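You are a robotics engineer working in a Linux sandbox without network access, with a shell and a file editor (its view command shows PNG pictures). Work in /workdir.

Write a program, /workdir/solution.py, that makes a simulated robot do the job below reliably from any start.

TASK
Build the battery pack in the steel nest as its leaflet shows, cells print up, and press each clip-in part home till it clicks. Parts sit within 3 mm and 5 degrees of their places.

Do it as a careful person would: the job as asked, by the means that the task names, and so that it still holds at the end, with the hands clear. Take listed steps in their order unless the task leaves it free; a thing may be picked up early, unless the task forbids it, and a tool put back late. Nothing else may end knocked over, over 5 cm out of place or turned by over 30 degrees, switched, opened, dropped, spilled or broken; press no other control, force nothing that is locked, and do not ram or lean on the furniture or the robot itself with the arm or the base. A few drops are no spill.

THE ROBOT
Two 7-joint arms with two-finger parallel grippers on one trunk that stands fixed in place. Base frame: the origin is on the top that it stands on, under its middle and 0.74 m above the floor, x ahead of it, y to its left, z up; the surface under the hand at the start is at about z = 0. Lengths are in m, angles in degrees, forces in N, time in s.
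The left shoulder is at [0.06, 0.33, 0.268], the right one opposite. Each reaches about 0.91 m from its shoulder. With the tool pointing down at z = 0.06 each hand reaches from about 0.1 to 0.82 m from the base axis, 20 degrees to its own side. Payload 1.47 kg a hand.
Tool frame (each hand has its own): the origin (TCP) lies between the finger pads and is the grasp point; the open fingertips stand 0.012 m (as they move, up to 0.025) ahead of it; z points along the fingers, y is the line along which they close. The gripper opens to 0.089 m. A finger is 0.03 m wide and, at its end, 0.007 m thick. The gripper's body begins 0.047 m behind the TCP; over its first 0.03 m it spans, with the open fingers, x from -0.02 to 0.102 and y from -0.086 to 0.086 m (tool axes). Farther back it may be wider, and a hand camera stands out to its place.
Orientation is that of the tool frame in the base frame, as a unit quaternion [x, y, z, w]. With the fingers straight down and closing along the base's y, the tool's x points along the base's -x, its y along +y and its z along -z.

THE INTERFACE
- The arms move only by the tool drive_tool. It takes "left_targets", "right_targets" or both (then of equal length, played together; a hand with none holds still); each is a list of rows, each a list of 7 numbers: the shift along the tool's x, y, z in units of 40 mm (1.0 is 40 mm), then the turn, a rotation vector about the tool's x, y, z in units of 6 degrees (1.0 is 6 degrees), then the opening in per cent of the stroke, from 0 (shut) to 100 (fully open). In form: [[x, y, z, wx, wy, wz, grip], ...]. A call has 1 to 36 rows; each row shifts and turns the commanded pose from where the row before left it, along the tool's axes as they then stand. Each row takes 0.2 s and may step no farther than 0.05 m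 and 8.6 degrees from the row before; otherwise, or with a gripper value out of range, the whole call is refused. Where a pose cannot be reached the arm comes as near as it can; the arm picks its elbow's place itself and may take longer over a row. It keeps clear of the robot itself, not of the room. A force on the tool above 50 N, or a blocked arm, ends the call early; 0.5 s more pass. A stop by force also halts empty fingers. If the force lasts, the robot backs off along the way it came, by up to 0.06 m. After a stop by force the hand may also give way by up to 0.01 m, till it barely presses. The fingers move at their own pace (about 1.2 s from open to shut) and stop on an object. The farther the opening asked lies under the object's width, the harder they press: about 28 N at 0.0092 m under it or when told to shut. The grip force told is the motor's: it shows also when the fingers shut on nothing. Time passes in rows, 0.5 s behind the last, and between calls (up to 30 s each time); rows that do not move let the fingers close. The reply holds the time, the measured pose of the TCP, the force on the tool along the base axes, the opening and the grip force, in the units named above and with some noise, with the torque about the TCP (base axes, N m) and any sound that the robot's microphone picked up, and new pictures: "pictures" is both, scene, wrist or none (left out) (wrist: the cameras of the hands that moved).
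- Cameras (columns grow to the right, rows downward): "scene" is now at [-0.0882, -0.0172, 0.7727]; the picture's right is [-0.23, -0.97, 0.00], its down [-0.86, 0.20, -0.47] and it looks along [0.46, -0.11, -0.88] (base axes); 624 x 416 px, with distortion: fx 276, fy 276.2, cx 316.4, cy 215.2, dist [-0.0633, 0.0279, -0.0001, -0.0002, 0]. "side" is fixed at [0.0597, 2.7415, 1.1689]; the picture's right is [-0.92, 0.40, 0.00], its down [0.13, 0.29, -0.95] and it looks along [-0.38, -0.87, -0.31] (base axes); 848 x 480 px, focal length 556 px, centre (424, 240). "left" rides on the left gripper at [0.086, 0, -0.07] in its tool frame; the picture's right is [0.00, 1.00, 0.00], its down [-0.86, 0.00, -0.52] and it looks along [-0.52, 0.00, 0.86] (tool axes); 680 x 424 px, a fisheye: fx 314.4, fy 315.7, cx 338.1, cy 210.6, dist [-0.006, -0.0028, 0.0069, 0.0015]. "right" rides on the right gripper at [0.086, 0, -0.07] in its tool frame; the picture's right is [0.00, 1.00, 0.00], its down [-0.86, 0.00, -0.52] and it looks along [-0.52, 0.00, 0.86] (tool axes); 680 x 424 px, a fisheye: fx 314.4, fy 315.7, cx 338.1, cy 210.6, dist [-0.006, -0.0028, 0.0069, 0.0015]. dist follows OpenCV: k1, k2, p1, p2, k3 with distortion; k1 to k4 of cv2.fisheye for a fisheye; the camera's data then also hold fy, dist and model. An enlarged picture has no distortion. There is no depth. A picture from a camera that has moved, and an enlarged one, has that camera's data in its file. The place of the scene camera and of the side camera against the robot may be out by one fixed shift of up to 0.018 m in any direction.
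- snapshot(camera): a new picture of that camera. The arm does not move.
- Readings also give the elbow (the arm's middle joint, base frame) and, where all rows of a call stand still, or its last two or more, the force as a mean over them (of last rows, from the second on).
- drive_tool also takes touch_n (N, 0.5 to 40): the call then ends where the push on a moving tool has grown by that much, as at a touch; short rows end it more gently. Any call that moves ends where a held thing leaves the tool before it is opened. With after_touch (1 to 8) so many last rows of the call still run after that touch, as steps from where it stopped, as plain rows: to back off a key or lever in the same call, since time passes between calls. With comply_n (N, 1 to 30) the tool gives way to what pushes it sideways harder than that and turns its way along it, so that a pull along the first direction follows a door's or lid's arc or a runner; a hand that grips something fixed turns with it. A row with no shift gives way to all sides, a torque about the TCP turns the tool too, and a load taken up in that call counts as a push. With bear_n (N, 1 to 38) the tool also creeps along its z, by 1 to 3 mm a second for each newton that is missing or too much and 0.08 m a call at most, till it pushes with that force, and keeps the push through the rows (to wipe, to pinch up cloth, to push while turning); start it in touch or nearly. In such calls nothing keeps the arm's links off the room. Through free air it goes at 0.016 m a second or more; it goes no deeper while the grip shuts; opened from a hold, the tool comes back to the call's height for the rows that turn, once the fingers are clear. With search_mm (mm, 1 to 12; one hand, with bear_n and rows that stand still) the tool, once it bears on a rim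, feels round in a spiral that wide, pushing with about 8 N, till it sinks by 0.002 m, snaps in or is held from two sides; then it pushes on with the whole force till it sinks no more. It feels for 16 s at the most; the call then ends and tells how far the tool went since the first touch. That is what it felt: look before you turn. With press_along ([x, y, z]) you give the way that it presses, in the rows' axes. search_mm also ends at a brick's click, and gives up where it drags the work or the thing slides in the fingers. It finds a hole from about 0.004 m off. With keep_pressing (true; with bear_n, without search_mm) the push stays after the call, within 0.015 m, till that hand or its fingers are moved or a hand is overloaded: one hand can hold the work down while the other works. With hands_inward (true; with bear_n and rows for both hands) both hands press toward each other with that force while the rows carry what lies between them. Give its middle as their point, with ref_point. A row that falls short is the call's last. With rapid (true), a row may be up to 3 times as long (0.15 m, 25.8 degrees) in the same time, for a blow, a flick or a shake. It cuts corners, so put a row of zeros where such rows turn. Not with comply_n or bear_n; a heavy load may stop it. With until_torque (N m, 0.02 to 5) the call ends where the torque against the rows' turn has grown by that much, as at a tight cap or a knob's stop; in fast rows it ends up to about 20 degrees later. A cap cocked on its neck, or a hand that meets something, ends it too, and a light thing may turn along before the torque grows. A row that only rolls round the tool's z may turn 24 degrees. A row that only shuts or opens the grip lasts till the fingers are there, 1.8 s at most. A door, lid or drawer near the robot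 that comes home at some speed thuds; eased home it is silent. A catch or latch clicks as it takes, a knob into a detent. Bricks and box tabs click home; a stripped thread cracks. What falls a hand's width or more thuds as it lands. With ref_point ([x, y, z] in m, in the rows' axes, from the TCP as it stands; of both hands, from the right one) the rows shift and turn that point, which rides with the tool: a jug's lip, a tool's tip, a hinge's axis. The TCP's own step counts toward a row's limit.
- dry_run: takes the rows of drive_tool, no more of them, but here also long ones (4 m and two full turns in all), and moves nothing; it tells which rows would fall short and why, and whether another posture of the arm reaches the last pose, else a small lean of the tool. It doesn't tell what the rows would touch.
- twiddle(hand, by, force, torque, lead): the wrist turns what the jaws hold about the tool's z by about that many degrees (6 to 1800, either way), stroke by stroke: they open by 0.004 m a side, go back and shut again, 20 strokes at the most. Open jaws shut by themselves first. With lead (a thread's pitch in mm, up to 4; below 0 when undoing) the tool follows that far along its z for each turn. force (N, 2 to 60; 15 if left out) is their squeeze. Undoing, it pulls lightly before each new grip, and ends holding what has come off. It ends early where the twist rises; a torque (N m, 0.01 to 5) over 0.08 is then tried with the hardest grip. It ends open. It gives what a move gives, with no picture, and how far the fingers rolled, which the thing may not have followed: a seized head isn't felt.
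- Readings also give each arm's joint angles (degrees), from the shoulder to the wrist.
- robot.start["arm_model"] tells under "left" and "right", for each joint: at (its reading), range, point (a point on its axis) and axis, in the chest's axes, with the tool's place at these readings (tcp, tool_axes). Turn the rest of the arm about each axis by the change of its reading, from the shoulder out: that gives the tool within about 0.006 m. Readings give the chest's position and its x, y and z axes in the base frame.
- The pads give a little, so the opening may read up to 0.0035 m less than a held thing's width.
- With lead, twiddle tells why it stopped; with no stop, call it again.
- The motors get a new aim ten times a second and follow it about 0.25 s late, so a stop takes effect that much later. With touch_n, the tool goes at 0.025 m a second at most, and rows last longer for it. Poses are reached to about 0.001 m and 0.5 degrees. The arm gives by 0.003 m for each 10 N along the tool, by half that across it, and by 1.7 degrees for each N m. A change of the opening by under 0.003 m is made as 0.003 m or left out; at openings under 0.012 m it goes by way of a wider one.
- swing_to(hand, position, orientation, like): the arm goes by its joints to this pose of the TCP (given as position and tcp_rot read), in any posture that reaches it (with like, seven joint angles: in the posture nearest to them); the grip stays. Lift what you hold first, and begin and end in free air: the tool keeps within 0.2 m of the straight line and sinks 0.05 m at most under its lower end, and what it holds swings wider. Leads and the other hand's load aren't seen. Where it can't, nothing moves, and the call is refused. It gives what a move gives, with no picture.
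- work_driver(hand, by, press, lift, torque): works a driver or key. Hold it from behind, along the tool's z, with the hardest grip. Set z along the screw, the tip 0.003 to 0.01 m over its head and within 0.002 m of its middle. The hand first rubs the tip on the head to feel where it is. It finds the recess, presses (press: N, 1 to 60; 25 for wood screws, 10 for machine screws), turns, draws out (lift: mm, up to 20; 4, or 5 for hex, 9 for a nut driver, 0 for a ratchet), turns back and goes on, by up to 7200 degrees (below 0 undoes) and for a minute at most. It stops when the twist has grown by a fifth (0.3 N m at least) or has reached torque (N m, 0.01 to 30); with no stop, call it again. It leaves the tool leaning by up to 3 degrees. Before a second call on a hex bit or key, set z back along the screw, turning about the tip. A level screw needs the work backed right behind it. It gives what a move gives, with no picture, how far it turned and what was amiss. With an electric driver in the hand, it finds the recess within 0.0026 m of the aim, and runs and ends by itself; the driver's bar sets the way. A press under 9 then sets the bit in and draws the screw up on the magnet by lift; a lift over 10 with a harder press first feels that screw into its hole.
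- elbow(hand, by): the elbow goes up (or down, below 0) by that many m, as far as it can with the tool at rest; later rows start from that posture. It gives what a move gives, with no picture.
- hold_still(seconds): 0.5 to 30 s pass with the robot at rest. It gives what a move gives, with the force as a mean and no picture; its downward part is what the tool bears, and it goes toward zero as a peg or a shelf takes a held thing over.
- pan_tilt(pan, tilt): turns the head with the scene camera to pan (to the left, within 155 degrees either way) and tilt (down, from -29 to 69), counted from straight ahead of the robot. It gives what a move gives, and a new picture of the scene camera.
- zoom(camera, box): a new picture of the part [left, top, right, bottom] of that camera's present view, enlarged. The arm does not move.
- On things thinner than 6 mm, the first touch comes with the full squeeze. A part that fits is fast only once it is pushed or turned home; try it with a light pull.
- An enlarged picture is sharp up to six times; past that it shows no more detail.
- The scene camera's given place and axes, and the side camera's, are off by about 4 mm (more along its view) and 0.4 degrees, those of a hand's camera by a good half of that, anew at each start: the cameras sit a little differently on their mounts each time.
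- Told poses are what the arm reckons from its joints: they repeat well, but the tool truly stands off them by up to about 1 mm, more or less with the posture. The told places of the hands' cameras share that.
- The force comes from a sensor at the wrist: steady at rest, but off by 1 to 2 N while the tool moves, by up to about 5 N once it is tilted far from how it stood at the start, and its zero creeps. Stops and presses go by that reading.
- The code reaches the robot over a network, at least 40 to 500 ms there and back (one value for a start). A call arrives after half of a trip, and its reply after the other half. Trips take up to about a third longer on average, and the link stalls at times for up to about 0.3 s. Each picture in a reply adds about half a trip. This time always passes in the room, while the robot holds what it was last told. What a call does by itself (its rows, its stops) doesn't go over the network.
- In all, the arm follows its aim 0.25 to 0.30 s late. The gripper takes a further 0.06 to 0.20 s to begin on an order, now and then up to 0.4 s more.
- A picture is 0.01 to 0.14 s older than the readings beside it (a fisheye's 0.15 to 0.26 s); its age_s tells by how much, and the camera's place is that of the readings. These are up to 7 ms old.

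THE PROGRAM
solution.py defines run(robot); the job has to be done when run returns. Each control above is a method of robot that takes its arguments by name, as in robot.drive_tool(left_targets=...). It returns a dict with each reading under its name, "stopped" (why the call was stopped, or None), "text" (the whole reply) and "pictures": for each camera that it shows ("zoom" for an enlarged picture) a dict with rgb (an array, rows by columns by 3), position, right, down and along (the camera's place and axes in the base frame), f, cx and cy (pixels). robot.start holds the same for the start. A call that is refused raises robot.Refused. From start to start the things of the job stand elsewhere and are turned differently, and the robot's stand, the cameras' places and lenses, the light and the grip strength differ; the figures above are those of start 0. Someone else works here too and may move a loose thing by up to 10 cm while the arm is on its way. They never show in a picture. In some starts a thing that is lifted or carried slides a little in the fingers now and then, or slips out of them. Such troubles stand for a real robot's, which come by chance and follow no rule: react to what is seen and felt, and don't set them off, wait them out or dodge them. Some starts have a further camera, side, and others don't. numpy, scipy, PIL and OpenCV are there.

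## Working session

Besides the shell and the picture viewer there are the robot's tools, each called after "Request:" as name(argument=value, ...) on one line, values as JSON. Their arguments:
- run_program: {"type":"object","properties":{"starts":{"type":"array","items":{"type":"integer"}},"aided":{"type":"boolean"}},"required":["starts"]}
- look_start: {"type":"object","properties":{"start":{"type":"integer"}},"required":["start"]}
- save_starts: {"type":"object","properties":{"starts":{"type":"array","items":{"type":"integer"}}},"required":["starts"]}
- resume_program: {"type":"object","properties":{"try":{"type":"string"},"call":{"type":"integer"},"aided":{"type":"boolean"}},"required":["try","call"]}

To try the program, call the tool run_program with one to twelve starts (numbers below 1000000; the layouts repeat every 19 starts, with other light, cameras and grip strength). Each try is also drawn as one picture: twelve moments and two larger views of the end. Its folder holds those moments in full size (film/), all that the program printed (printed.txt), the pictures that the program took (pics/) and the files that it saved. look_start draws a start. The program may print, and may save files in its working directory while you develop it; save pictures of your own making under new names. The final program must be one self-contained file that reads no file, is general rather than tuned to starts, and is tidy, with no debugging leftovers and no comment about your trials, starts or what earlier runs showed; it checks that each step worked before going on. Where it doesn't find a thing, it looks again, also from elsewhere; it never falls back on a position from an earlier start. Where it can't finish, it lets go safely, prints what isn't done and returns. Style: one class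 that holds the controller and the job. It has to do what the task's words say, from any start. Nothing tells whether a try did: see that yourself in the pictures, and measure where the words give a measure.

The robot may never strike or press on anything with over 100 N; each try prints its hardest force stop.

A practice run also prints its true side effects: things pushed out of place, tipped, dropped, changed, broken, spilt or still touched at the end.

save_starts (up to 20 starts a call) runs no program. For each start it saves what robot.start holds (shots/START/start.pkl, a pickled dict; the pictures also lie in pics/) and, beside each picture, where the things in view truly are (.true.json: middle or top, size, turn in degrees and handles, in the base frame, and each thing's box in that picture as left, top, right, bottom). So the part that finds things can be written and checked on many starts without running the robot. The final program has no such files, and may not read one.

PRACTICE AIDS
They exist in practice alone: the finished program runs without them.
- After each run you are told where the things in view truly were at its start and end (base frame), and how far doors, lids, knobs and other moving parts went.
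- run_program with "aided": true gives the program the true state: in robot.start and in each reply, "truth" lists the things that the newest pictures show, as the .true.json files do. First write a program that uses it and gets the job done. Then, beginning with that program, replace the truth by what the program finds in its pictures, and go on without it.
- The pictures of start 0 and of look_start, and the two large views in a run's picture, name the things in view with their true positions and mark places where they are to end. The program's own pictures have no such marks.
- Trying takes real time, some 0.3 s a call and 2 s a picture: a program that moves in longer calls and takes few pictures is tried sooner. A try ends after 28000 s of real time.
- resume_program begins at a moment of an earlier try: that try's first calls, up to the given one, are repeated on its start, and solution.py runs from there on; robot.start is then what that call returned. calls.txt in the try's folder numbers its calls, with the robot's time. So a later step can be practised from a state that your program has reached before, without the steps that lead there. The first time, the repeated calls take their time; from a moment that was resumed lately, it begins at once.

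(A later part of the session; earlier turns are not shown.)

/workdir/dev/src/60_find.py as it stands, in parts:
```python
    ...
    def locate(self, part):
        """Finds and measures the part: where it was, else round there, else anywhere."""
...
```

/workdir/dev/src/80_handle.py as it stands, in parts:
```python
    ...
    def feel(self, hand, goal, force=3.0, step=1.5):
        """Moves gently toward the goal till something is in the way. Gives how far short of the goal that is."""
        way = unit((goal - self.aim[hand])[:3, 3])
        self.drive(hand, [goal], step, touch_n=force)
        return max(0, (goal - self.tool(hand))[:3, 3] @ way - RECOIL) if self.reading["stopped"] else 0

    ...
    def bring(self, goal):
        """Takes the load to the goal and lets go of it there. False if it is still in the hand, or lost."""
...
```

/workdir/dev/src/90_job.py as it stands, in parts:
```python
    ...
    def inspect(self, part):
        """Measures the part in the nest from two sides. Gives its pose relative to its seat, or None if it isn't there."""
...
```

```bash
cd /workdir/runs; cat > /workdir/dev/lg.sh <<'EOF'
#!/bin/bash
# lg.sh rundir from-pattern [maxchars]
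sed -n "/$2/,\$p" /workdir/runs/$1*/log.txt | grep -v "<locate\|fit inspect.*\] *d\[ *-\?0\. \+-\?0\. \+-\?0\.\]\|fit tried\|<install\|^ *locate(\|^ *bring(" | sed -e 's/^ *//' -e "s/drive {'touch_n': \([0-9.]*\)}/t\1/" -e "s/drive {'bear_n': \([0-9.]*\)}/b\1/" -e 's/  */ /g' -e 's/\[ /[/g' -e 's/ \]/]/g' | grep -v "^feel(right) -> 0$" | cut -c1-200 | head -c ${3:-6000}
EOF
chmod +x /workdir/dev/lg.sh; /workdir/dev/lg.sh 014_start23 "install(tab bridge" 9000
```

```text
install(tab bridge) @435 t911
identify o068 e0.85 c1.00 ev0.98 st2 [175.2 -49.5 5.8]r[-11.7 -90.1 -11.3] mk0.9
best_plan(tab bridge) -> right final=True cost7.8 w28.0 lean20/70 tip[1.2 0. 20.6]
pick(tab bridge) @443 t927
#444 drive {} p[256.6 -263.3 98.3] F[-0.7 0.8 -0.3] gap34.8 g0 
fit pick o069 e0.74 c0.89 ev0.69 st1 [175.8 -49.1 5.9]r[-11.4 -89.4 -11.5] d[0.3 -0.6 0.8]
#451 t3.0 p[228.1 -227.8 40.2] F[-0.5 -0.3 0.] gap34.8 g0 
#452 t2.5 p[228.3 -228.1 36.3] F[-0.7 -0.1 0.3] gap34.8 g0 TOUCH 
feel(right) -> 2.89
#454 drive {} p[228.5 -228.2 37.] F[-0.4 -0.1 0.1] gap27.9 g16 
<measure_load -> True [-18.9 0. 33.]r[-0.1 110. -0.]
fit sight o071 e0.82 c0.73 ev1.67 st1 [-1.2 0.5 16.5]r[-0.1 0.1 0.1] d[0.2 0.8 1.]
<measure_load -> True [-18.9 0. 33.1]r[-0.1 109.9 0.]
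#467 t4.0 p[270.8 -125.7 60.6] F[-0.4 1.1 0.4] gap27.9 g16 TOUCH 
feel(right) -> 1.29
inspect(tab bridge) @469 t1579
fit inspect o074 e0.87 c0.75 ev0.83 st1 [22.2 0.4 24.6]r[-0.1 -0.6 0.3] d[0.2 -0.2 1.4]
<inspect -> [0.2 0.2 1.4]r[0. -0.6 0.5]
press(tab bridge) @478 t1605
fit sight o075 e0.76 c0.79 ev2.23 st1 [-1. 0.1 16.3]r[-0.1 0.1 0.1] d[-0.1 0.6 0.9]
#485 t3.0 p[270.5 -101.5 79.6] F[0.1 -0.1 0.8] gap0.0 g22 TOUCH 
feel(right) -> 3.49
#486 b10 p[271. -101. 79.3] F[-1. -2.1 10.] gap0.0 g23 
#487 b17 p[270.8 -100.7 78.4] F[-3.7 -4.5 16.8] gap0.0 g22 ['heard: snap']
push(right) -> True
<press -> True
inspect(tab bridge) @488 t1630
fit inspect o077 e0.83 c0.83 ev0.59 st0 [21.8 0.4 23.3]r[0.1 -0.3 0.5] d[0.3 0.1 0.1]
<inspect -> [-0.1 0.3 0.1]r[0.2 -0.3 0.6]
install(terminal block) @497 t1643
identify o078 e0.87 c0.90 ev1.40 st1 [249.9 96.9 0.9]r[0.1 -0.4 0.1] mk0.0
identify o079 e0.86 c0.91 ev1.40 st3 [250. 96.8 1.]r[0.5 -0.1 -180.] mk0.3
identify o080 e0.87 c0.90 ev1.36 st0 [249.6 96.9 1.5]r[0. -0. -180.] mk0.3
identify o081 e0.75 c0.97 ev1.00 st15 [252. 97.2 0.5]r[3.4 0. -179.9] mk1.0
best_plan(terminal block) -> right final=True cost0.2 w12.0 lean0/0 tip[0. 0. 24.6]
pick(terminal block) @517 t1698
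#518 drive {} p[351. -300.2 113.6] F[-0.2 -0.7 0.2] gap19.1 g0 
fit pick o082 e0.90 c0.97 ev1.34 st2 [249.7 97.1 1.5]r[-0.1 0.3 -180.] d[-0. 1.7 1.2]
#524 t3.0 p[367.6 -329.6 61.2] F[-0.2 0. 0.1] gap19.1 g0 
#525 t2.5 p[366.7 -329.4 56.8] F[-0.2 0.3 0.4] gap19.1 g0 
#527 drive {} p[367.8 -329.5 57.1] F[-0.3 0.3 0.2] gap12.1 g18 
<measure_load -> True [-1. 0.1 49.1]r[-127.4 127.1 -0.3]
fit sight o084 e0.76 c0.74 ev2.43 st1 [-1. 0.1 16.2]r[-0.1 0. -0.] d[-0.2 0.6 0.8]
<measure_load -> True [-1.1 0.1 49.2]r[-127.4 127.1 -0.3]
#539 t4.0 p[271.6 -134.8 85.8] F[-0.2 -0.1 1.1] gap12.1 g18 TOUCH 
feel(right) -> 1.84
inspect(terminal block) @541 t1756
fit inspect o087 e0.82 c0.95 ev1.10 st1 [55.5 0.7 29.3]r[-0.1 0. 0.4] d[0.6 0.2 1.2]
<inspect -> [-0.2 0.6 1.2]r[0. 0. 0.6]
press(terminal block) @550 t1769
fit sight o088 e0.77 c0.69 ev2.48 st1 [-0.8 0.2 16.2]r[-0.1 0.1 -0.1] d[-0.1 0.4 0.7]
#557 t3.0 p[271.1 -135.2 94.7] F[-0.3 -0.2 0.7] gap0.0 g22 TOUCH 
feel(right) -> 3.63
#558 b10 p[271.2 -134.5 94.5] F[-1.4 -1.9 9.6] gap0.0 g22 
#559 b17 p[271.6 -134.1 94.3] F[-4.4 -2.3 17.] gap0.0 g22 
#560 b24 p[271.9 -132.5 94.] F[-5.4 -1.9 23.] gap0.0 g22 
#561 b31 p[272. -132.1 93.8] F[-8.1 -3.3 30.7] gap0.0 g22 
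#562 b38 p[272.2 -131.8 93.9] F[-10.7 -5.1 37.9] gap0.0 g22 
#563 drive {} p[272.3 -131.8 93.8] F[-12.6 -5.5 42.8] gap0.0 g22 
#564 drive {} p[272.5 -131.7 93.7] F[-13.2 -6.4 45.3] gap0.0 g22 
#565 drive {} p[268.7 -139. 101.4] F[-0.2 -0.1 0.3] gap0.0 g22 ['heard: snap']
push(right) -> True
<press -> True
inspect(terminal block) @565 t1815
fit inspect o090 e0.77 c0.94 ev1.03 st1 [57.4 0.2 28.1]r[0.5 -1.4 0.3] d[0.2 -1.8 0.1]
<inspect -> [1.8 0.2 0.1]r[0.6 -1.3 0.5]
identify o091 e0.79 c1.00 ev1.24 st1 [56. 1.2 29.3]r[0.7 0.6 0.3] mk1.0
best_plan(terminal block) -> right final=True cost0.0 w12.0 lean0/0 tip[0. 0. 24.6]
pick(terminal block) @582 t1846
#583 drive {} p[263.8 -133.4 146.3] F[-0.2 -0.6 0.4] gap19.6 g0 
fit pick o092 e0.91 c0.99 ev1.26 st0 [55.7 0.6 29.1]r[0.1 0.1 0.2] d[-0.4 0.5 -0.1]
#589 t3.0 p[271.2 -135.7 88.2] F[-0.1 0. 0.2] gap19.6 g0 
#590 t2.5 p[271.1 -136. 84.] F[-0.2 0. 0.3] gap19.6 g0 
#592 drive {} p[271.1 -136. 84.] F[-0.2 -0.5 0.4] gap12.1 g17 
<measure_load -> True [-2.5 0.1 49.7]r[126.3 126.8 0.9]
fit sight o094 e0.40 c0.46 ev0.55 st1 [-3.3 1.3 15.7]r[-0.1 -0.1 -1.5] d[1.1 3. 0.3]
fit sight o095 e0.25 c0.27 ev-0.24 st0 [1.3 -1.2 15.5]r[-0.1 -0. -0.7] d[-1.5 -1.7 0.]
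fit sight o096 e0.28 c0.37 ev-0.10 st2 [-0.4 -3.8 16.2]r[-0.1 -0. 1.2] d[-4. 0. 0.8]
<sight -> None
<bring -> False
#612 t4.0 p[390.1 -139.4 69.1] F[0. 0.2 -1.] gap12.1 g17 TOUCH 
feel(right) -> 13.29
#615 t4.0 p[389.7 -141.6 69.1] F[0. -0.1 -0.9] gap12.1 g17 TOUCH 
feel(right) -> 13.34
#618 t4.0 p[391.1 -139.6 68.8] F[-0.2 -0.4 -1.9] gap12.1 g17 TOUCH 
feel(right) -> 13.01
#621 t4.0 p[390.3 -138.1 69.3] F[0.2 -0.4 -0.9] gap12.1 g18 TOUCH 
feel(right) -> 13.51
#624 t4.0 p[389.7 -139.4 69.2] F[-0.3 -0.2 -0.9] gap12.1 g18 TOUCH 
feel(right) -> 13.41
#627 t4.0 p[390.7 -141.3 69.4] F[-0.3 -0.3 -0.5] gap12.1 g18 TOUCH 
feel(right) -> 13.61
#630 t4.0 p[392.2 -139.6 69.3] F[-0.1 -0.2 -0.6] gap12.1 g18 TOUCH 
feel(right) -> 13.51
#633 t4.0 p[390.4 -137.3 69.5] F[-0.3 -0.2 -0.8] gap12.1 g18 TOUCH 
feel(right) -> 13.71
#636 t4.0 p[388.5 -139.2 69.4] F[-0.1 -0.1 -1.] gap12.1 g18 TOUCH 
feel(right) -> 13.61
<insert -> False
<bring -> False
spot(terminal block) -> True [67. 126.3 35.1]r[171. 28.5 5.4]
identify o097 e0.43 c0.86 ev0.25 st2 [43.4 116.7 23.]r[-19. 106.7 -9.] mk-0.0
identify o098 e0.43 c0.82 ev0.23 st12 [63.6 117.2 8.]r[-87.6 45. 70.4] mk-0.0
survey([terminal block]) @655 t2017
spot(terminal block) -> False [-56.6 107.5 32.9]r[-149.8 98.2 -5.]
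<survey -> [terminal block]
identify o099 e0.47 c0.63 ev0.30 st1 [-57.1 94.8 33.2]r[26.8 -168.7 3.7] mk-0.0
identify o100 e0.35 c0.50 ev0.09 st2 [-56.6 96.4 32.8]r[168.3 26. -15.] mk-0.0
survey([terminal block]) @691 t2081
spot(terminal block) -> False [-171.3 102.8 39.1]r[17.1 91.5 -7.4]
<survey -> [terminal block]
identify o101 e0.34 c0.84 ev0.07 st2 [-163.3 101. 40.8]r[129.4 -17.3 104.7] mk0.9
identify o102 e0.33 c0.88 ev0.05 st8 [-140. 93.7 35.3]r[-133.2 18. 110.3] mk0.8
survey([terminal block]) @727 t2144
spot(terminal block) -> False [-58.4 76.1 14.4]r[30.1 -130.3 -116.5]
<survey -> [terminal block]
identify o103 e0.44 c0.70 ev0.21 st3 [-55.7 107.2 33.2]r[105.8 143. -3.3] mk-0.0
identify o104 e0.36 c0.65 ev0.11 st12 [-56.2 74.3 12.9]r[-89.9 36. 63.9] mk-0.0
survey([terminal block]) @763 t2216
#764 dry: 'right hand would fall short: row 9, 10, 11, 12 (row 9: the arm would meet the other arm; short by 0.02 m and 1.0 degrees; no clear posture reaches the last pose'
travel(right) -> False
#765 dry: 'right hand would fall short: row 8, 9, 10, 11, 12, 13 (row 8: the arm would meet the other arm; short by 0.008 m and 1.0 degrees; no clear posture reaches the l'
travel(right) -> False
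spot(terminal block) -> True [61.1 130.2 0.1]r[-7.2 0.4 18.5]
<survey -> []
identify o105 e0.36 c0.77 ev0.12 st1 [67.2 102.3 21.1]r[-62.1 -99.4 -61.3] mk-0.0
identify o106 e0.36 c0.82 ev0.10 st2 [45.9 112.3 23.9]r[-142.3 -22.6 -77.8] mk-0.0
park(right) -> True
```

```bash
cd /workdir/runs; /workdir/dev/lg.sh 014_start21 "install(spacer" 30000 | grep -v "^fit sight\|^fit pick\|^#.*drive {} .* g0 $\|t3.0.* g0 $\|<press\|^inspect\|^press" | head -c 9500
```

```text
install(spacer pad) @217 t525
identify o031 e0.84 c0.99 ev0.58 st7 [1.4 182.4 4.8]r[-137.6 115.9 -0.2] mk-0.0
best_plan(spacer pad) -> right final=True cost1.9 w36.0 lean0/0 tip[0. 0. 1.5]
pick(spacer pad) @225 t541
#233 t2.5 p[452.6 -80.2 31.7] F[-0.2 -0.6 0.1] gap43.2 g0 TOUCH 
feel(right) -> 2.80
#235 drive {} p[452.5 -80.7 33.4] F[0.4 -0.5 0.6] gap32.6 g4 
<measure_load -> True [-5. -0.2 32.6]r[-179.4 -1.1 -7.7]
<measure_load -> True [-4.7 -0.4 32.3]r[-179.1 -1.3 -7.4]
#247 t4.0 p[271.4 -48.9 72.4] F[0.1 -0.7 0.8] gap32.6 g4 TOUCH 
fit inspect o037 e0.62 c0.91 ev0.29 st8 [-29.7 -0.5 37.3]r[-0.6 4.8 2.7] d[-0.9 1.5 4.]
<inspect -> [-5.5 0.4 6.5]r[-0.1 8.7 -0.]
identify o038 e0.95 c0.99 ev0.65 st6 [-33.7 1.5 39.8]r[14.1 -0.1 179.4] mk-0.0
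best_plan(spacer pad) -> right final=True cost1.4 w36.0 lean9/0 tip[0. 0. 1.5]
pick(spacer pad) @266 t641
#274 t2.5 p[271. -49.6 71.2] F[0.2 -0.3 -0.4] gap42.9 g0 
#276 drive {} p[271. -49.6 71.4] F[0.3 -0.2 0.6] gap32.3 g4 
<measure_load -> True [-0.4 0.1 24.9]r[-179.9 -0.2 -0.1]
<measure_load -> True [-5.7 0.1 31.6]r[-179.8 0.2 -7.7]
#288 t4.0 p[270.5 -47.9 73.2] F[-0.1 -0.2 1.7] gap32.3 g5 
fit inspect o044 e0.53 c0.90 ev0.20 st6 [-28.5 1. 36.7]r[1.2 4.6 -2.7] d[0.5 0.2 3.4]
<inspect -> [-5. -0.8 6.4]r[-0.1 8.6 0.]
identify o045 e0.95 c0.99 ev0.65 st2 [-33.2 0.3 39.9]r[14. -0.1 179.4] mk-0.0
best_plan(spacer pad) -> right final=True cost1.4 w36.0 lean9/0 tip[0. 0. 1.5]
pick(spacer pad) @307 t723
#315 t2.5 p[269.9 -50.2 70.6] F[-0.1 -0.5 0.1] gap43.5 g0 
#317 drive {} p[269.9 -50.3 70.9] F[0.1 -0.5 1.1] gap32.6 g3 
<measure_load -> True [-0.9 -0.4 25.1]r[179.9 -0.6 1.1]
<measure_load -> True [-0.7 -1.4 24.8]r[-180. 0.3 -0.8]
#329 t4.0 p[272. -50.9 66.2] F[0. -0.7 1.1] gap32.6 g4 TOUCH 
feel(right) -> 1.41
fit inspect o051 e0.95 c0.99 ev0.50 st0 [-28.9 0.8 33.8]r[0.2 0. -0.] d[0.3 0.6 0.4]
<inspect -> [-0.7 0.3 0.4]r[0. -0.2 0.]
install(cell) @340 t792
#345 dry: "right hand would fall short: row 9, 10, 11, 12, 13 (row 9: the arm would meet the robot's body; short by 0.009 m and 13.0 degrees; another posture of the arm re"
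identify o052 e0.90 c0.92 ev0.93 st1 [83.1 -158.4 -7.4]r[0.7 -0.3 174.6] mk1.0
best_plan(cell) -> right final=True cost1.9 w35.9 lean10/10 tip[1. 0. 4.3]
pick(cell) @352 t815
#354 dry: "right hand would fall short: row 2, 3, 4, 5, 6, 7, 8, 9, 10, 11, 12, 13, 14, 15, 16, 17, 18, 19, 20, 21, 22, 23, 24, 25 (row 2: the arm would meet the robot's b"
#363 t2.5 p[111.5 -158.3 26.1] F[-0.1 -0.2 0.7] gap42.2 g0 TOUCH 
feel(right) -> 2.51
#365 drive {} p[111.5 -158.7 27.4] F[-0.4 -0.1 0.3] gap35.8 g16 
<measure_load -> True [-0.4 -0. 28.]r[-179.3 -0. 15.3]
<measure_load -> True [-0.4 -0. 27.9]r[179.3 -0.1 -15.4]
#378 t4.0 p[270.6 -56.3 72.3] F[-0.4 -0.2 3.2] gap35.8 g16 
fit inspect o058 e0.91 c0.91 ev0.77 st0 [-28.4 0.4 38.]r[-0.2 -0.1 -0.1] d[-0. 0.2 0.7]
<inspect -> [-0.2 -0. 0.7]r[-0.3 -0.3 -0.]
install(tab bridge) @389 t888
identify o059 e0.84 c1.00 ev0.94 st5 [279.6 -24.6 5.5]r[-3.6 -90.3 -3.6] mk1.0
best_plan(tab bridge) -> right final=True cost6.5 w28.0 lean60/30 tip[9. 0. 15.1]
pick(tab bridge) @398 t913
#407 t2.5 p[248.6 -324. 33.3] F[-0.9 -0.2 0.6] gap35.2 g0 TOUCH 
feel(right) -> 2.19
#409 drive {} p[247.2 -324.4 33.4] F[-0.8 0.2 0.9] gap28.2 g16 
<measure_load -> True [-0. -0.2 41.7]r[-173.4 0.6 46.7]
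<measure_load -> True [9.2 -0.2 35.8]r[-152.3 1.1 95.2]
#421 t4.0 p[270.1 -129.4 71.2] F[-0.1 -0.7 1.6] gap28.2 g16 TOUCH 
feel(right) -> 17.42
#424 t4.0 p[270.3 -129.9 70.4] F[0. -0.3 1.] gap28.2 g16 TOUCH 
feel(right) -> 16.63
#427 t4.0 p[271.4 -129.4 70.7] F[-0.3 -0.4 0.8] gap28.2 g16 TOUCH 
feel(right) -> 16.93
#430 t4.0 p[271.6 -129.2 71.] F[-0.2 -4.3 1.5] gap28.2 g16 TOUCH 
feel(right) -> 17.25
#433 t4.0 p[269.6 -128.9 71.] F[0. -4.4 1.5] gap28.2 g16 TOUCH 
feel(right) -> 17.23
#436 t4.0 p[269.6 -129.2 70.6] F[-0.1 -0.4 0.9] gap28.2 g16 TOUCH 
feel(right) -> 16.91
#439 t4.0 p[272.1 -129.3 70.5] F[-0.3 -0.7 0.5] gap28.2 g17 TOUCH 
feel(right) -> 16.73
#442 t4.0 p[271.7 -129. 70.8] F[-0.6 -4. 1.6] gap28.2 g17 TOUCH 
feel(right) -> 17.15
#445 t4.0 p[268.4 -128.2 73.] F[0.7 -3.2 0.3] gap28.2 g16 TOUCH 
feel(right) -> 19.24
<insert -> False
<bring -> False
#453 t4.0 p[391.8 -127. 48.1] F[-0.5 0. 0.2] gap28.2 g16 TOUCH 
feel(right) -> 8.68
identify o064 e0.81 c1.00 ev0.92 st2 [66.3 116.3 6.3]r[-14.1 -89.8 -13.8] mk0.9
best_plan(tab bridge) -> right final=True cost7.5 w28.0 lean20/70 tip[1.2 0. 20.6]
pick(tab bridge) @464 t1088
#472 t2.5 p[394.8 -118.6 36.2] F[0.2 -0.1 0.7] gap35.2 g0 TOUCH 
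feel(right) -> 3.00
#474 drive {} p[395.2 -120.1 37.2] F[0. 0.3 0.4] gap28.2 g16 
<measure_load -> True [-18.4 -0. 35.7]r[-0.3 115.2 -0.1]
<measure_load -> True [-19.1 0. 33.7]r[-0.1 109.8 -0.1]
#486 t4.0 p[269.5 -125.7 59.3] F[0.1 0.1 1.3] gap28.2 g16 TOUCH 
fit inspect o070 e0.87 c0.82 ev0.75 st1 [22.4 -0.9 24.6]r[-0.1 -0.1 0.1] d[-1.3 -0.3 1.5]
<inspect -> [0.3 -1.3 1.5]r[-0.2 -0.3 0.1]
#504 t3.0 p[269.9 -101.4 79.] F[0. -0.5 0.1] gap0.0 g23 TOUCH ['heard: snap']
feel(right) -> 2.87
push(right) -> True
fit inspect o073 e0.87 c0.88 ev0.70 st0 [22.4 -0.2 23.4]r[0.4 -0.4 -0.] d[-0.7 -0.3 0.2]
<inspect -> [0.4 -0.7 0.2]r[0.3 -0.6 0.]
install(terminal block) @514 t1191
identify o074 e0.83 c0.88 ev1.10 st1 [241.8 225.3 7.]r[87.2 -55.7 86.9] mk-0.0
identify o075 e0.83 c0.90 ev1.12 st1 [242. 225.3 7.1]r[87.1 -55.6 87.1] mk1.0
best_plan(terminal block) -> right final=True cost5.4 w22.0 lean40/50 tip[9.1 0. 14.]
pick(terminal block) @526 t1220
#535 t2.5 p[469. -333.1 40.6] F[-0.1 -0.3 0.5] gap28.8 g0 
#537 drive {} p[468.9 -333.1 40.6] F[-0.2 -0.2 0.7] gap22.1 g17 
<measure_load -> True [4.5 0.1 39.4]r[-162.9 0.3 76.4]
<measure_load -> True [4.3 0.1 39.6]r[-163.4 0.6 75.4]
#550 t4.0 p[270.1 -162.1 65.7] F[-0.3 -0.1 1.2] gap22.1 g16 TOUCH 
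feel(right) -> 1.89
fit inspect o081 e0.82 c0.89 ev1.12 st1 [56.5 -0.4 29.2]r[-0.2 -0.1 -0.2] d[-0.8 -0.7 1.4]
<inspect -> [0.7 -0.8 1.4]r[-0.3 -0.3 -0.1]
#568 t3.0 p[269.8 -135.4 94.7] F[-0.4 -0.3 0.4] gap0.0 g15 TOUCH 
feel(right) -> 3.78
#569 b10 p[270.8 -134.6 94.5] F[-2.2 -1.6 9.3] gap0.0 g15 
#570 b17 p[270.7 -134.5 93.1] F[-6.1 -3.7 17.7] gap0.0 g22 ['heard: snap']
push(right) -> True
fit inspect o084 e0.80 c0.96 ev0.98 st0 [55.8 0.4 28.1]r[0.1 -0.2 0.] d[0. -0.1 0.3]
<inspect -> [0. 0. 0.3]r[-0.1 -0.4 0.1]
install(fuse) @580 t1345
identify o085 e0.77 c0.99 ev0.72 st1 [27.8 -75.8 3.]r[-78.5 -61.4 -80.3] mk-0.0
best_plan(fuse) -> right final=False cost9.9 w19.0 lean0/0 tip[-1.5 0. 9.2]
pick(fuse) @588 t1364
#596 t2.5 p[202.5 -109.3 33.3] F[-0.4 0.3 0.3] gap25.6 g0 TOUCH 
feel(right) -> 3.56
#598 drive {} p[202.2 -110.2 33.4] F[-0.4 0.1 0.] gap18.9 g16 
<measure_load -> True [-9.4 -0.1 23.5]r[-0.1 88.7 -0.6]
#606 t4.0 p[388.8 -139.8 33.5] F[-0.4 -0.2 -0.1] gap18.9 g16 TOUCH 
feel(right) -> 1.19
identify o088 e0.83 c1.00 ev0.73 st2 [65.1 112.2 3.2]r[-42.8 -82.5 -42.2] mk-0.0
best_plan(fuse) -> left final=False cost12.8 w19.0 lean60/30 tip[12. 0. 6.]
pick(fuse) @617 t1431
park(right) -> True
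fit calibrate o089 e0.79 c0.43 ev0.58 st3 [-794.8 -104.4 323.2]r[173.7 46.4 0.3] d[0. -0. -0.]
feel(left) -> 0
#629 t2.5 p[404. -128.6 33.6] F[1.4 -0.1 1.] gap25.9 g0 TOUCH 
feel(left) -> 1.97
#631 drive {} p[404.1 -129.1 34.7] F[1.7 -0.3 -0.2] gap18.9 g17 
<measure_load -> True [-7.7 -0. 35.4]r[-172.6 -0.2 49.2]
<measure_load -> True [-7.3 0. 35.]r[-172.1 -0.8 49.9]
#644 t4.0 p[294.6 -304.9 39.2] F[1.2 -0.5 -0.5] gap18.9 g16 TOUCH 
feel(left) -> 5.96
identify o094 e0.79 c1.00 ev0.37 st0 [249.9 26. 1.2]r[0.5 1.7 -0.9] mk-0.0
best_plan(fuse) -> right final=True cost3.2 w19.0 lean10/10 tip[-11.2 0. 14.8]
pick(fuse) @656 t1529
park(left) -> True
fit calibrate o095 e0.79 c1.00 ev0.59 st0 [635.6 -103.4 324.2]r[46.5 173.6 -0.] d[-0. -0. -0.]
#669 t2.5 p[296.4 -322.7 47.1] F[-0.2 0.1 -0.1] gap25.9 g0 
#671 drive {} p[295.9 -322.6 47.] F[-0.4 -0.2 -0.1] gap18.9 g17 
<measure_load -> True [-13.7 -0. 37.3]r[0.1 171. -0.9]
<measure_load -> True [-13.8 -0. 37.5]r[0.3 171.2 -1.2]
#683 t4.0 p[271.1 -110. 81.6] F[0.1 -0.6 -1.2] gap18.9 g16 TOUCH 
feel(right) -> 4.72
fit inspect o101 e0.61 c0.65 ev0.30 st4 [38.5 0.3 31.5]r[-0.4 -4.9 -0.3] d[-0.1 0.3 1.6]
<inspect -> [-0.2 -0.1 5.4]r[-0.5 -0.8 0.1]
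#701 t3.0 p[271.1 -108.3 85.5] F[-0.1 -0.6 0.2] gap0.0 g23 TOUCH 
feel(right) -> 6.79
#702 b10 p[272. -106.7 83.6] F[-0.6 -1.4 10.7] gap0.0 g22 
#703 b17 p[271.5 -107.3 79.9] F[-5.1 -3.5 17.7] gap0.0 g22 ['heard: snap']
push(right) -> True
fit inspect o104 e0.79 c0.84 ev0.44 st1 [38.7 0.5 30.3]r[0.3 -2.1 0.1] d[0.1 0. 0.4]
<inspect -> [-0. 0.1 0.4]r[0.1 -2.3 0.1]
install(cover) @713 t1653
identify o105 e0.96 c0.98 ev1.58 st20 [-184. 181.7 1.8]r[0.2 0. -0.5] mk-0.0
best_plan(cover) -> right final=True cost0.2 w53.9 lean0/0 tip[-0. 0. 23.3]
pick(cover) @721 t1669
#729 t2.5 p[451.5 105.1 52.] F[0.1 -0.3 -0.5] gap60.8 g0 
#731 drive {} p[451.4 105. 52.5] F[0.1 -0.4 0.8] gap54.1 g17 
<measure_load -> True [-0.6 0.1 43.9]r[-0.1 -179.9 0.1]
<measure_load -> True [-0.6 0. 43.8]r[-0.1 -179.9 0.]
#743 t4.0 p[270.7 -78.7 78.5] F[-0.2 -0.2 -1.] gap54.1 g17 
#744 t4.0 p[270.5 -78.2 76.6] F[-0.3 -0.1 0.4] gap54.1 g16 TOUCH 
feel(right) -> 2.45
fit inspect o111 e0.96 c0.99 ev1.62 st1 [-0.4 0. 24.8]r[-0.1 0.1 0.2] d[-0.4 0.1 1.6]
<inspect -> [-0.1 -0.4 1.6]r[-0.3 -0.1 0.3]
<sight -> None
<sight -> None
park(right) -> True
fit calibrate o118 e0.79 c0.42 ev0.58 st0 [-794.2 -102.3 326.]r[173.7 46.4 -0.5] d[-0. 0. -0.]
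<sight -> None
<sight -> None
fit inspect o126 e0.95 c0.90 ev1.56 st1 [-0.5 0. 24.9
```

```bash
cd /workdir/dev; wc -l src/*; cat src/00_geometry.py src/10_shapes.py
```

```text
   71 src/00_geometry.py
  252 src/10_shapes.py
   65 src/15_grips.py
   92 src/20_pictures.py
   17 src/30_class.py
  229 src/40_arm.py
   78 src/50_camera.py
  150 src/55_match.py
  133 src/60_find.py
  107 src/70_plan.py
  197 src/80_handle.py
   59 src/90_job.py
 1450 total
"""Builds the battery pack in its steel nest, as the leaflet shows.

Every part is found and measured with the hand cameras, by matching its drawing against the edges
and colours in the pictures. A planner picks a grip that is clear both where the part lies and
where it goes; a part that lies wrong is first stood up on the kit board. Each part is looked at
again in the hand and in its seat, and the clip-in parts are pressed home with the shut fingertips.

Lengths are in mm, angles in degrees, forces in N. A pose is a 4 x 4 matrix.
"""
import functools
import itertools
from types import SimpleNamespace as Record

import cv2
import numpy as np
from numpy.linalg import inv, norm
from scipy.spatial.transform import Rotation

# ---------------------------------------------------------------------------------- geometry

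X, Y, Z = np.eye(3)
HANDS = ("right", "left")


def pose(at=(0, 0, 0), turn=(0, 0, 0)):
    """A pose from a place and either a rotation vector or a rotation matrix."""
    result = np.eye(4)
    result[:3, 3] = at
    result[:3, :3] = turn if np.ndim(turn) == 2 else Rotation.from_rotvec(turn, degrees=True).as_matrix()
    return result


def carry(poses, points):
    """The points as one pose, or each of a stack of poses, carries them."""
    return points @ np.swapaxes(poses[..., :3, :3], -1, -2) + poses[..., None, :3, 3]


def shifted(poses, by):
    result = poses.copy()
    result[..., :3, 3] += by
    return result


def turn_between(a, b):
    """The rotation vector from pose a to pose b, in a's axes."""
    return Rotation.from_matrix(a[:3, :3].T @ b[:3, :3]).as_rotvec(degrees=True)


def blend(a, b, share):
    return shifted(a, share * (b[:3, 3] - a[:3, 3])) @ pose(turn=share * turn_between(a, b))


def unit(vectors):
    return vectors / (norm(vectors, axis=-1, keepdims=True) + 1e-12)


def angle_between(a, b):
    return np.degrees(np.arccos(np.clip(np.sum(unit(a) * unit(b), axis=-1), -1, 1)))


def spaced(low, high, step):
    """Evenly spaced values from low to high, both included, at most step apart."""
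    return np.linspace(low, high, int(np.ceil(abs(high - low) / step - 1e-9)) + 1)


def lattice(*axes):
    return np.array(list(itertools.product(*axes)), float)


POINTING_DOWN = pose(turn=180 * Y)

# ------------------------------------------------------------------------------------ shapes
# A shape is a list of six-sided solids. Each part is drawn as it sits in the pack: the origin is
# under its middle, x points to the pack's terminal end and z up.

FACES = np.array([[0, 2, 3, 1], [4, 5, 7, 6], [0, 1, 5, 4], [2, 6, 7, 3], [0, 4, 6, 2], [1, 3, 7, 5]])
EDGES = [(*sorted(set(FACES[i]) & set(FACES[j])), i, j)
         for i, j in itertools.combinations(range(6), 2) if set(FACES[i]) & set(FACES[j])]


def solid(colour, x, y, z, taper=0.0, bevel=0.0):
    """A box from its three ranges; one number stands for a range about zero.

    taper draws the top in: on all sides, or by (low x, high x, low y, high y).
    """
    x, y, z = (r if np.ndim(r) else (-r, r) for r in (x, y, z))
    corners = lattice(z, y, x)[:, ::-1].copy()
    x0, x1, y0, y1 = np.broadcast_to(taper, 4)
    corners[4:, :2] += [[x0, y0], [-x1, y0], [x0, -y1], [-x1, -y1]]
    return [Record(colour=colour, corners=corners, bevel=bevel)]


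def placed(solids, where):
    return [Record(colour=s.colour, corners=carry(where, s.corners), bevel=s.bevel) for s in solids]


def paired(solids, axis=1):
    """The solids together with their mirror images along the axis."""
    flip = 1 - 2 * np.eye(3)[axis]
    order = np.arange(8) ^ (1 << axis)
    return solids + [Record(colour=s.colour, corners=s.corners[order] * flip, bevel=s.bevel) for s in solids]


def post(colour, x, y, z, taper):
    """A box whose top, between the last two heights, is drawn in."""
    return solid(colour, x, y, z[:2]) + solid(colour, x, y, z[1:], taper)


def socket(colour, at, outer, inner, z, lead_in):
    """Four walls round a hole that widens between the last two heights."""
    sides = post(colour, outer[0], (inner[1], outer[1]), z, (0, 0, lead_in, 0))
    ends = post(colour, (inner[0], outer[0]), outer[1], z, (lead_in, 0, 0, 0))
    return placed(paired(sides) + paired(ends, 0), pose((*at, 0)))


DRAWINGS = {
    "nest": solid("steel", 88, 41.8, (3, 15), bevel=0.6)
    + paired(post("white", (73.7, 81.2), 18, (15, 17.5, 20.3), 1.45), 0)
    + paired(paired(post("white", (48.2, 68.2), (27.55, 35.1), (15, 17.5, 20.3), 1.45), 0)),
    "kit board": solid("beige", 280, (-85, 215), (-8, 0)),
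    "holders": socket("grey", (250, 96.5), (10, 15), (7, 12), (0, 3.5, 5), 1)
    + socket("grey", (250, 25), (6, 12.7), (0.9, 7.6), (0, 5.5, 6.1), 0.35)
    + solid("grey", (130, 135), (87, 112), (0, 8)) + solid("grey", (185, 190), (87, 112), (0, 8))
    + solid("grey", (145, 175), (163, 191), (0, 8)),
    "chassis": solid("black", 73, 26.95, (0, 7.75), bevel=0.6)
    + paired(post("black", (-66.9, -54.1), (18.64, 24.06), (7.75, 27.9, 29.9), 1.17)
             + post("black", (-1.95, 10.7), (18.64, 24.06), (7.75, 27.9, 29.9), 1.17)
             + post("black", (10.65, 14.1), (12.05, 24.06), (7.75, 27.9, 29.9), 1.0)
             + post("black", (66.8, 70.5), (21, 24.06), (7.75, 13.9, 15.8), 1.0))
    + post("black", (-69.1, -66.7), 24.06, (7.75, 27.9, 29.9), 1.0)
    + socket("black", (22.35, 0), (7.8, 16.8), (5.3, 14.35), (7.75, 9.8, 11.3), 0.94),
    "protection board": solid("green", 16.95, 20.4, (0, 1.35))
    + socket("white", (8, 0), (8.8, 13.8), (6.23, 11.24), (1.35, 4.5, 6), 1.03)
    + socket("black", (-9, 0), (4.44, 10.85), (1.08, 7.47), (1.35, 8, 10), 1.25),
    "cell": solid("blue", 38, 17.95, (0, 10), bevel=1.2) + solid("amber", (31.2, 37.2), 17, (10, 10.1))
    + paired(solid("steel", (38, 44.3), (3.9, 9.1), (4.9, 5.2))),
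    "spacer pad": solid("pink", 37.95, 18, (0, 4), bevel=0.3),
    "tab bridge": solid("white", 4, 12.9, (0, 1.2), -1.1) + solid("white", 5.1, 14, (1.2, 23.1))
    + paired(solid("copper", (-5.1, -0.5), (3.5, 9.5), (23.1, 23.2))),
    "terminal block": solid("black", 5.1, 10.1, (0, 1.3), -0.9) + post("black", 6, 11, (1.3, 31.6, 33.5), 1.26)
    + paired(solid("gold", 3.6, (0.5, 3.9), (33.5, 33.6)) + solid("gold", 3.6, (4.9, 8.3), (33.5, 33.6))),
    "fuse": solid("red", 2.45, 9.5, (6.6, 18.45), bevel=0.5) + paired(solid("steel", 0.3, (2, 7.2), (0, 6.6))),
    "cover": paired(solid("yellow", 73.1, (24.5, 26.95), (0, 26.8)) + solid("yellow", 73.1, (11.6, 26.95), (26.8, 29.3)))
    + paired(solid("yellow", (70.7, 73.1), 26.95, (0, 26.8)), 0)
    + solid("yellow", (-73.1, 49.5), 26.95, (26.8, 29.3)) + solid("yellow", (62.8, 73.1), 26.95, (26.8, 29.3))
    + solid("black", (-61, 28.8), 19.75, (29.3, 29.45)),
    "terminal cap": solid("orange", 9, 14, (7.2, 10.75))
    + placed(socket("orange", (0, 0), (9, 14), (6.23, 11.23), (0, 5.7, 7.2), 0.96), pose((0, 0, 7.2), 180 * Y)),
}


def planes_of(solids):
    """The outward planes of the solids' faces: solid, face, (normal, offset)."""
    quads = np.array([s.corners for s in solids])[:, FACES]
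    normals = unit(np.cross(quads[:, :, 2] - quads[:, :, 0], quads[:, :, 3] - quads[:, :, 1]))
    return np.dstack([normals, -np.sum(normals * quads.mean(2), axis=2)])


def heights_over(planes, points):
    return (points @ planes[..., :3].reshape(-1, 3).T + planes[..., 3].ravel()).reshape(len(points), *planes.shape[:2])


def inside(planes, points):
    return (heights_over(planes, points).max(2) < 0).any(1)


def hidden(planes, points, eye):
    """Which of the points one of the solids hides from the eye."""
    start = heights_over(planes, points) + 0.02
    slope = heights_over(planes, eye[None]) + 0.02 - start
    crossing = -start / np.where(np.abs(slope) < 1e-9, 1e-9, slope)
    enter = np.where(slope < 0, crossing, 0).max(2, initial=0)
    leave = np.where(slope >= 0, crossing, 1).min(2, initial=1)
    return (enter < leave - 1e-4).any(1)


def edge_samples(solids, planes, step):
    """Points along the edges that show, with the edge's direction and its two faces' normals."""
    rows = []
    for body, faces in zip(solids, planes):
        for a, b, i, j in EDGES:
            along = body.corners[b] - body.corners[a]
            count = max(1, round(norm(along) / step)) if norm(along) > 1.4 else 0
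            rows += [[*(body.corners[a] + along * (k + 0.5) / count), *unit(along), *faces[i, :3], *faces[j, :3], body.bevel]
                     for k in range(count)]
    rows = np.array(rows)
    points, along, first, second = (rows[:, k:k + 3] for k in (0, 3, 6, 9))
    buried, seam = True, False
    for own, other in ((first, second), (second, first)):
        inward = np.cross(along, own)
        inward *= -np.sign(np.sum(inward * other, axis=1))[:, None]
        covered = inside(planes, points + 0.2 * inward + 0.1 * own)
        goes_on = inside(planes, points - 0.2 * inward - 0.03 * own) & ~inside(planes, points - 0.2 * inward + 0.03 * own)
        buried, seam = buried & covered, seam | (goes_on & ~covered)
    rows = rows[~(buried | seam)]
    return Record(points=rows[:, :3], along=rows[:, 3:6], first=rows[:, 6:9], second=rows[:, 9:12], bevel=rows[:, 12:])


def face_samples(solids, planes, step):
    """Points spread over the faces that show, with their normals, colours and areas."""
    points, normals, colours, areas = [], [], [], []
    for body, faces in zip(solids, planes):
        for (a, b, c, d), plane in zip(body.corners[FACES], faces):
            sides = norm(b - a), norm(d - a)
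            if min(sides) < 1.2:
                continue
            shares = lattice(*[(np.arange(n) + 0.5) / n for n in (max(2, round(side / step)) for side in sides)])
            for u, v in shares:
                points.append((1 - v) * ((1 - u) * a + u * b) + v * ((1 - u) * d + u * c))
                normals.append(plane[:3])
                colours.append(body.colour)
                areas.append(sides[0] * sides[1] / len(shares))
    points, normals, colours, areas = map(np.array, (points, normals, colours, areas))
    show = ~inside(planes, points + 0.05 * normals)
    return Record(points=points[show], normals=normals[show], colours=colours[show], areas=areas[show])


def shape_of(solids):
    corners = np.concatenate([s.corners for s in solids])
    low, high = corners.min(0), corners.max(0)
    size, planes = norm(high - low), planes_of(solids)
    return Record(solids=solids, planes=planes, corners=corners, low=low, high=high, middle=(low + high) / 2, size=size,
                  edges=edge_samples(solids, planes, size / 40), faces=face_samples(solids, planes, size / 18))


def apart(shape, a, b):
    """How far any corner of the shape moves from pose a to pose b."""
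    return norm(carry(a, shape.corners) - carry(b, shape.corners), axis=1).max()


def twins(shape, where, axes):
    """The pose, and what a half turn about each of the axes through the shape's middle makes of it."""
    return [where] + [where @ pose(shape.middle) @ pose(turn=180 * axis) @ pose(-shape.middle) for axis in axes]


def levelled(shape, where):
    """The pose turned about the shape's middle till it lies flat, with its lowest point as high as before."""
    up = np.argmax(np.abs(where[2, :3]))
    middle = pose(carry(where, shape.middle[None])[0])
    flat = middle @ pose(turn=Rotation.align_vectors([Z], [where[:3, up] * np.sign(where[2, up])])[0].as_matrix()) @ inv(middle) @ where
    return shifted(flat, (carry(where, shape.corners)[:, 2].min() - carry(flat, shape.corners)[:, 2].min()) * Z)


def resting_turns(shape, tilts):
    """The ways in which a shape can lie: on any face that it can stand on, the broad ones also tilted."""
    turns, extent = [], shape.high - shape.low
    for up in np.vstack([np.eye(3), -np.eye(3)]):
        footing = extent[up == 0].min() / (extent @ np.abs(up))
        if footing > 0.1:
            flat = pose(turn=Rotation.align_vectors([Z], [up])[0].as_matrix())
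            leans = [pose(turn=tilt * np.array([np.cos(a), np.sin(a), 0])) for tilt in tilts if footing > 0.9
                     for a in np.linspace(0, 2 * np.pi, tilt // 2, endpoint=False)]
            turns += [pose(turn=yaw * Z) @ lean @ flat for lean in [np.eye(4)] + leans for yaw in range(0, 360, 9)]
    return np.array(turns) @ pose(-shape.middle)


SHAPES = {kind: shape_of(solids) for kind, solids in DRAWINGS.items()}
SHAPES["kit"] = shape_of(DRAWINGS["kit board"] + DRAWINGS["nest"])
RESTING = {kind: resting_turns(shape, (12, 24)) for kind, shape in SHAPES.items()}
RESTING["kit"] = np.array([pose(turn=yaw * Z) for yaw in range(0, 360, 2)]) @ pose(-SHAPES["kit"].middle)

# The colour that tells which way round a part lies, where its outline hardly does.
MARKS = {"tab bridge": "copper", "terminal block": "gold", "cell": "amber"}

# The axes about which a half turn leaves a part as it was.
SYMMETRIES = {"spacer pad": (X, Y, Z), "terminal block": (Z,), "fuse": (Z,), "terminal cap": (Z,)}

# The leaflet's steps: the part, its place on the chassis, and whether it clips in.
STEPS = [("chassis", (0, 0, 0), False), ("protection board", (48, 0, 11.2), True), ("cell", (-28, 0, 7.8), False),
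         ("spacer pad", (-28, 0, 17.8), False), ("cell", (-28, 0, 21.8), False), ("tab bridge", (22.35, 0, 7.8), True),
         ("terminal block", (56, 0, 12.6), True), ("fuse", (39, 0, 14.6), True), ("cover", (0, 0, 7.8), True),
         ("terminal cap", (56, 0, 39), True)]
CHASSIS_IN_NEST = pose((0, 0, 15))
FUSE_IN_HOLDER = pose((250, 25, 0))
FUSE_HOLDER = shape_of(placed(DRAWINGS["holders"][8:16], inv(FUSE_IN_HOLDER)))

# The hand, in its tool frame.

PAD_HALF_WIDTH = 14.7
PAD_LENGTH = 38.8
FULL_OPENING = 88.9
HAND_BODY = (solid("white", 27, 52, (-100, -47)) + solid("white", 38, 50, (-170, -100))
             + solid("black", (-62, -35), 18, (-127, -82)) + solid("black", (68, 108), 24, (-106, -65))
             + solid("white", 48, 48, (-290, -170)))


def finger_reach(opening):
    """How far the fingertips stand ahead of the tool's origin."""
    return 24.05 - 55 * (1 - np.sqrt(1 - ((opening / 2 - 9) / 55) ** 2))


def fingertips(opening):
    """The pad, the plate and the rib of each finger."""
    side, tip = opening / 2, finger_reach(opening)
    return paired(solid("black", PAD_HALF_WIDTH, (side - 0.1, side + 2.1), (tip - PAD_LENGTH, tip), bevel=0.4)
                  + solid("black", 15.5, (side + 2.1, side + 7.1), (tip - PAD_LENGTH, tip - 0.9))
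                  + solid("black", 7.6, (side + 7.1, side + 14), (tip - PAD_LENGTH, tip - 10.3)))


def finger_solids(opening):
    side, root = opening / 2, finger_reach(opening) - PAD_LENGTH
    return fingertips(opening) + paired(solid("black", 14, (side + 1, side + 46), (-60, root), (0, 0, 0, 26)))


def wire_points(solids, step):
    """Points along all edges of the solids."""
    return np.concatenate([np.linspace(s.corners[a], s.corners[b], int(norm(s.corners[b] - s.corners[a]) / step) + 2)
                           for s in solids for a, b, _, _ in EDGES])


HAND_BODY_POINTS = np.concatenate([wire_points(HAND_BODY, 25), face_samples(HAND_BODY, planes_of(HAND_BODY), 25).points])
OPEN_FINGERS = shape_of(fingertips(FULL_OPENING))
ARM_COLUMN = solid("white", 55, 55, (0, 14)) + solid("white", 42, 42, (0, 340))
HEAD_POLE = solid("black", (-110, 35), 40, (0, 800))
POSTURE_SEEDS = np.array([[0, 0, 0, 120, 0, 60, 0], [-60, 0, 60, 140, 60, 60, 0], [60, 0, -60, 140, -60, 60, 0],
                          [0, 10, 30, 150, 140, 0, 0], [0, 10, -30, 150, -140, 0, 0]], float)

# Room that is left for whatever else stands on the table: round the kit board (in the nest's
# frame), and everywhere as long as the kit board has not been found.
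OUTSKIRTS = (solid("", (370, 900), 700, (0, 140)) + solid("", (-900, -400), 700, (0, 140)) + solid("", (-400, -305), 700, (0, 30))
             + [s for k in range(8) for s in solid("", 900, (250 + 20 * k, 700), (0, 35 * (k + 1)))])
UNEXPLORED = solid("", 1200, 1200, (0, 250))
```

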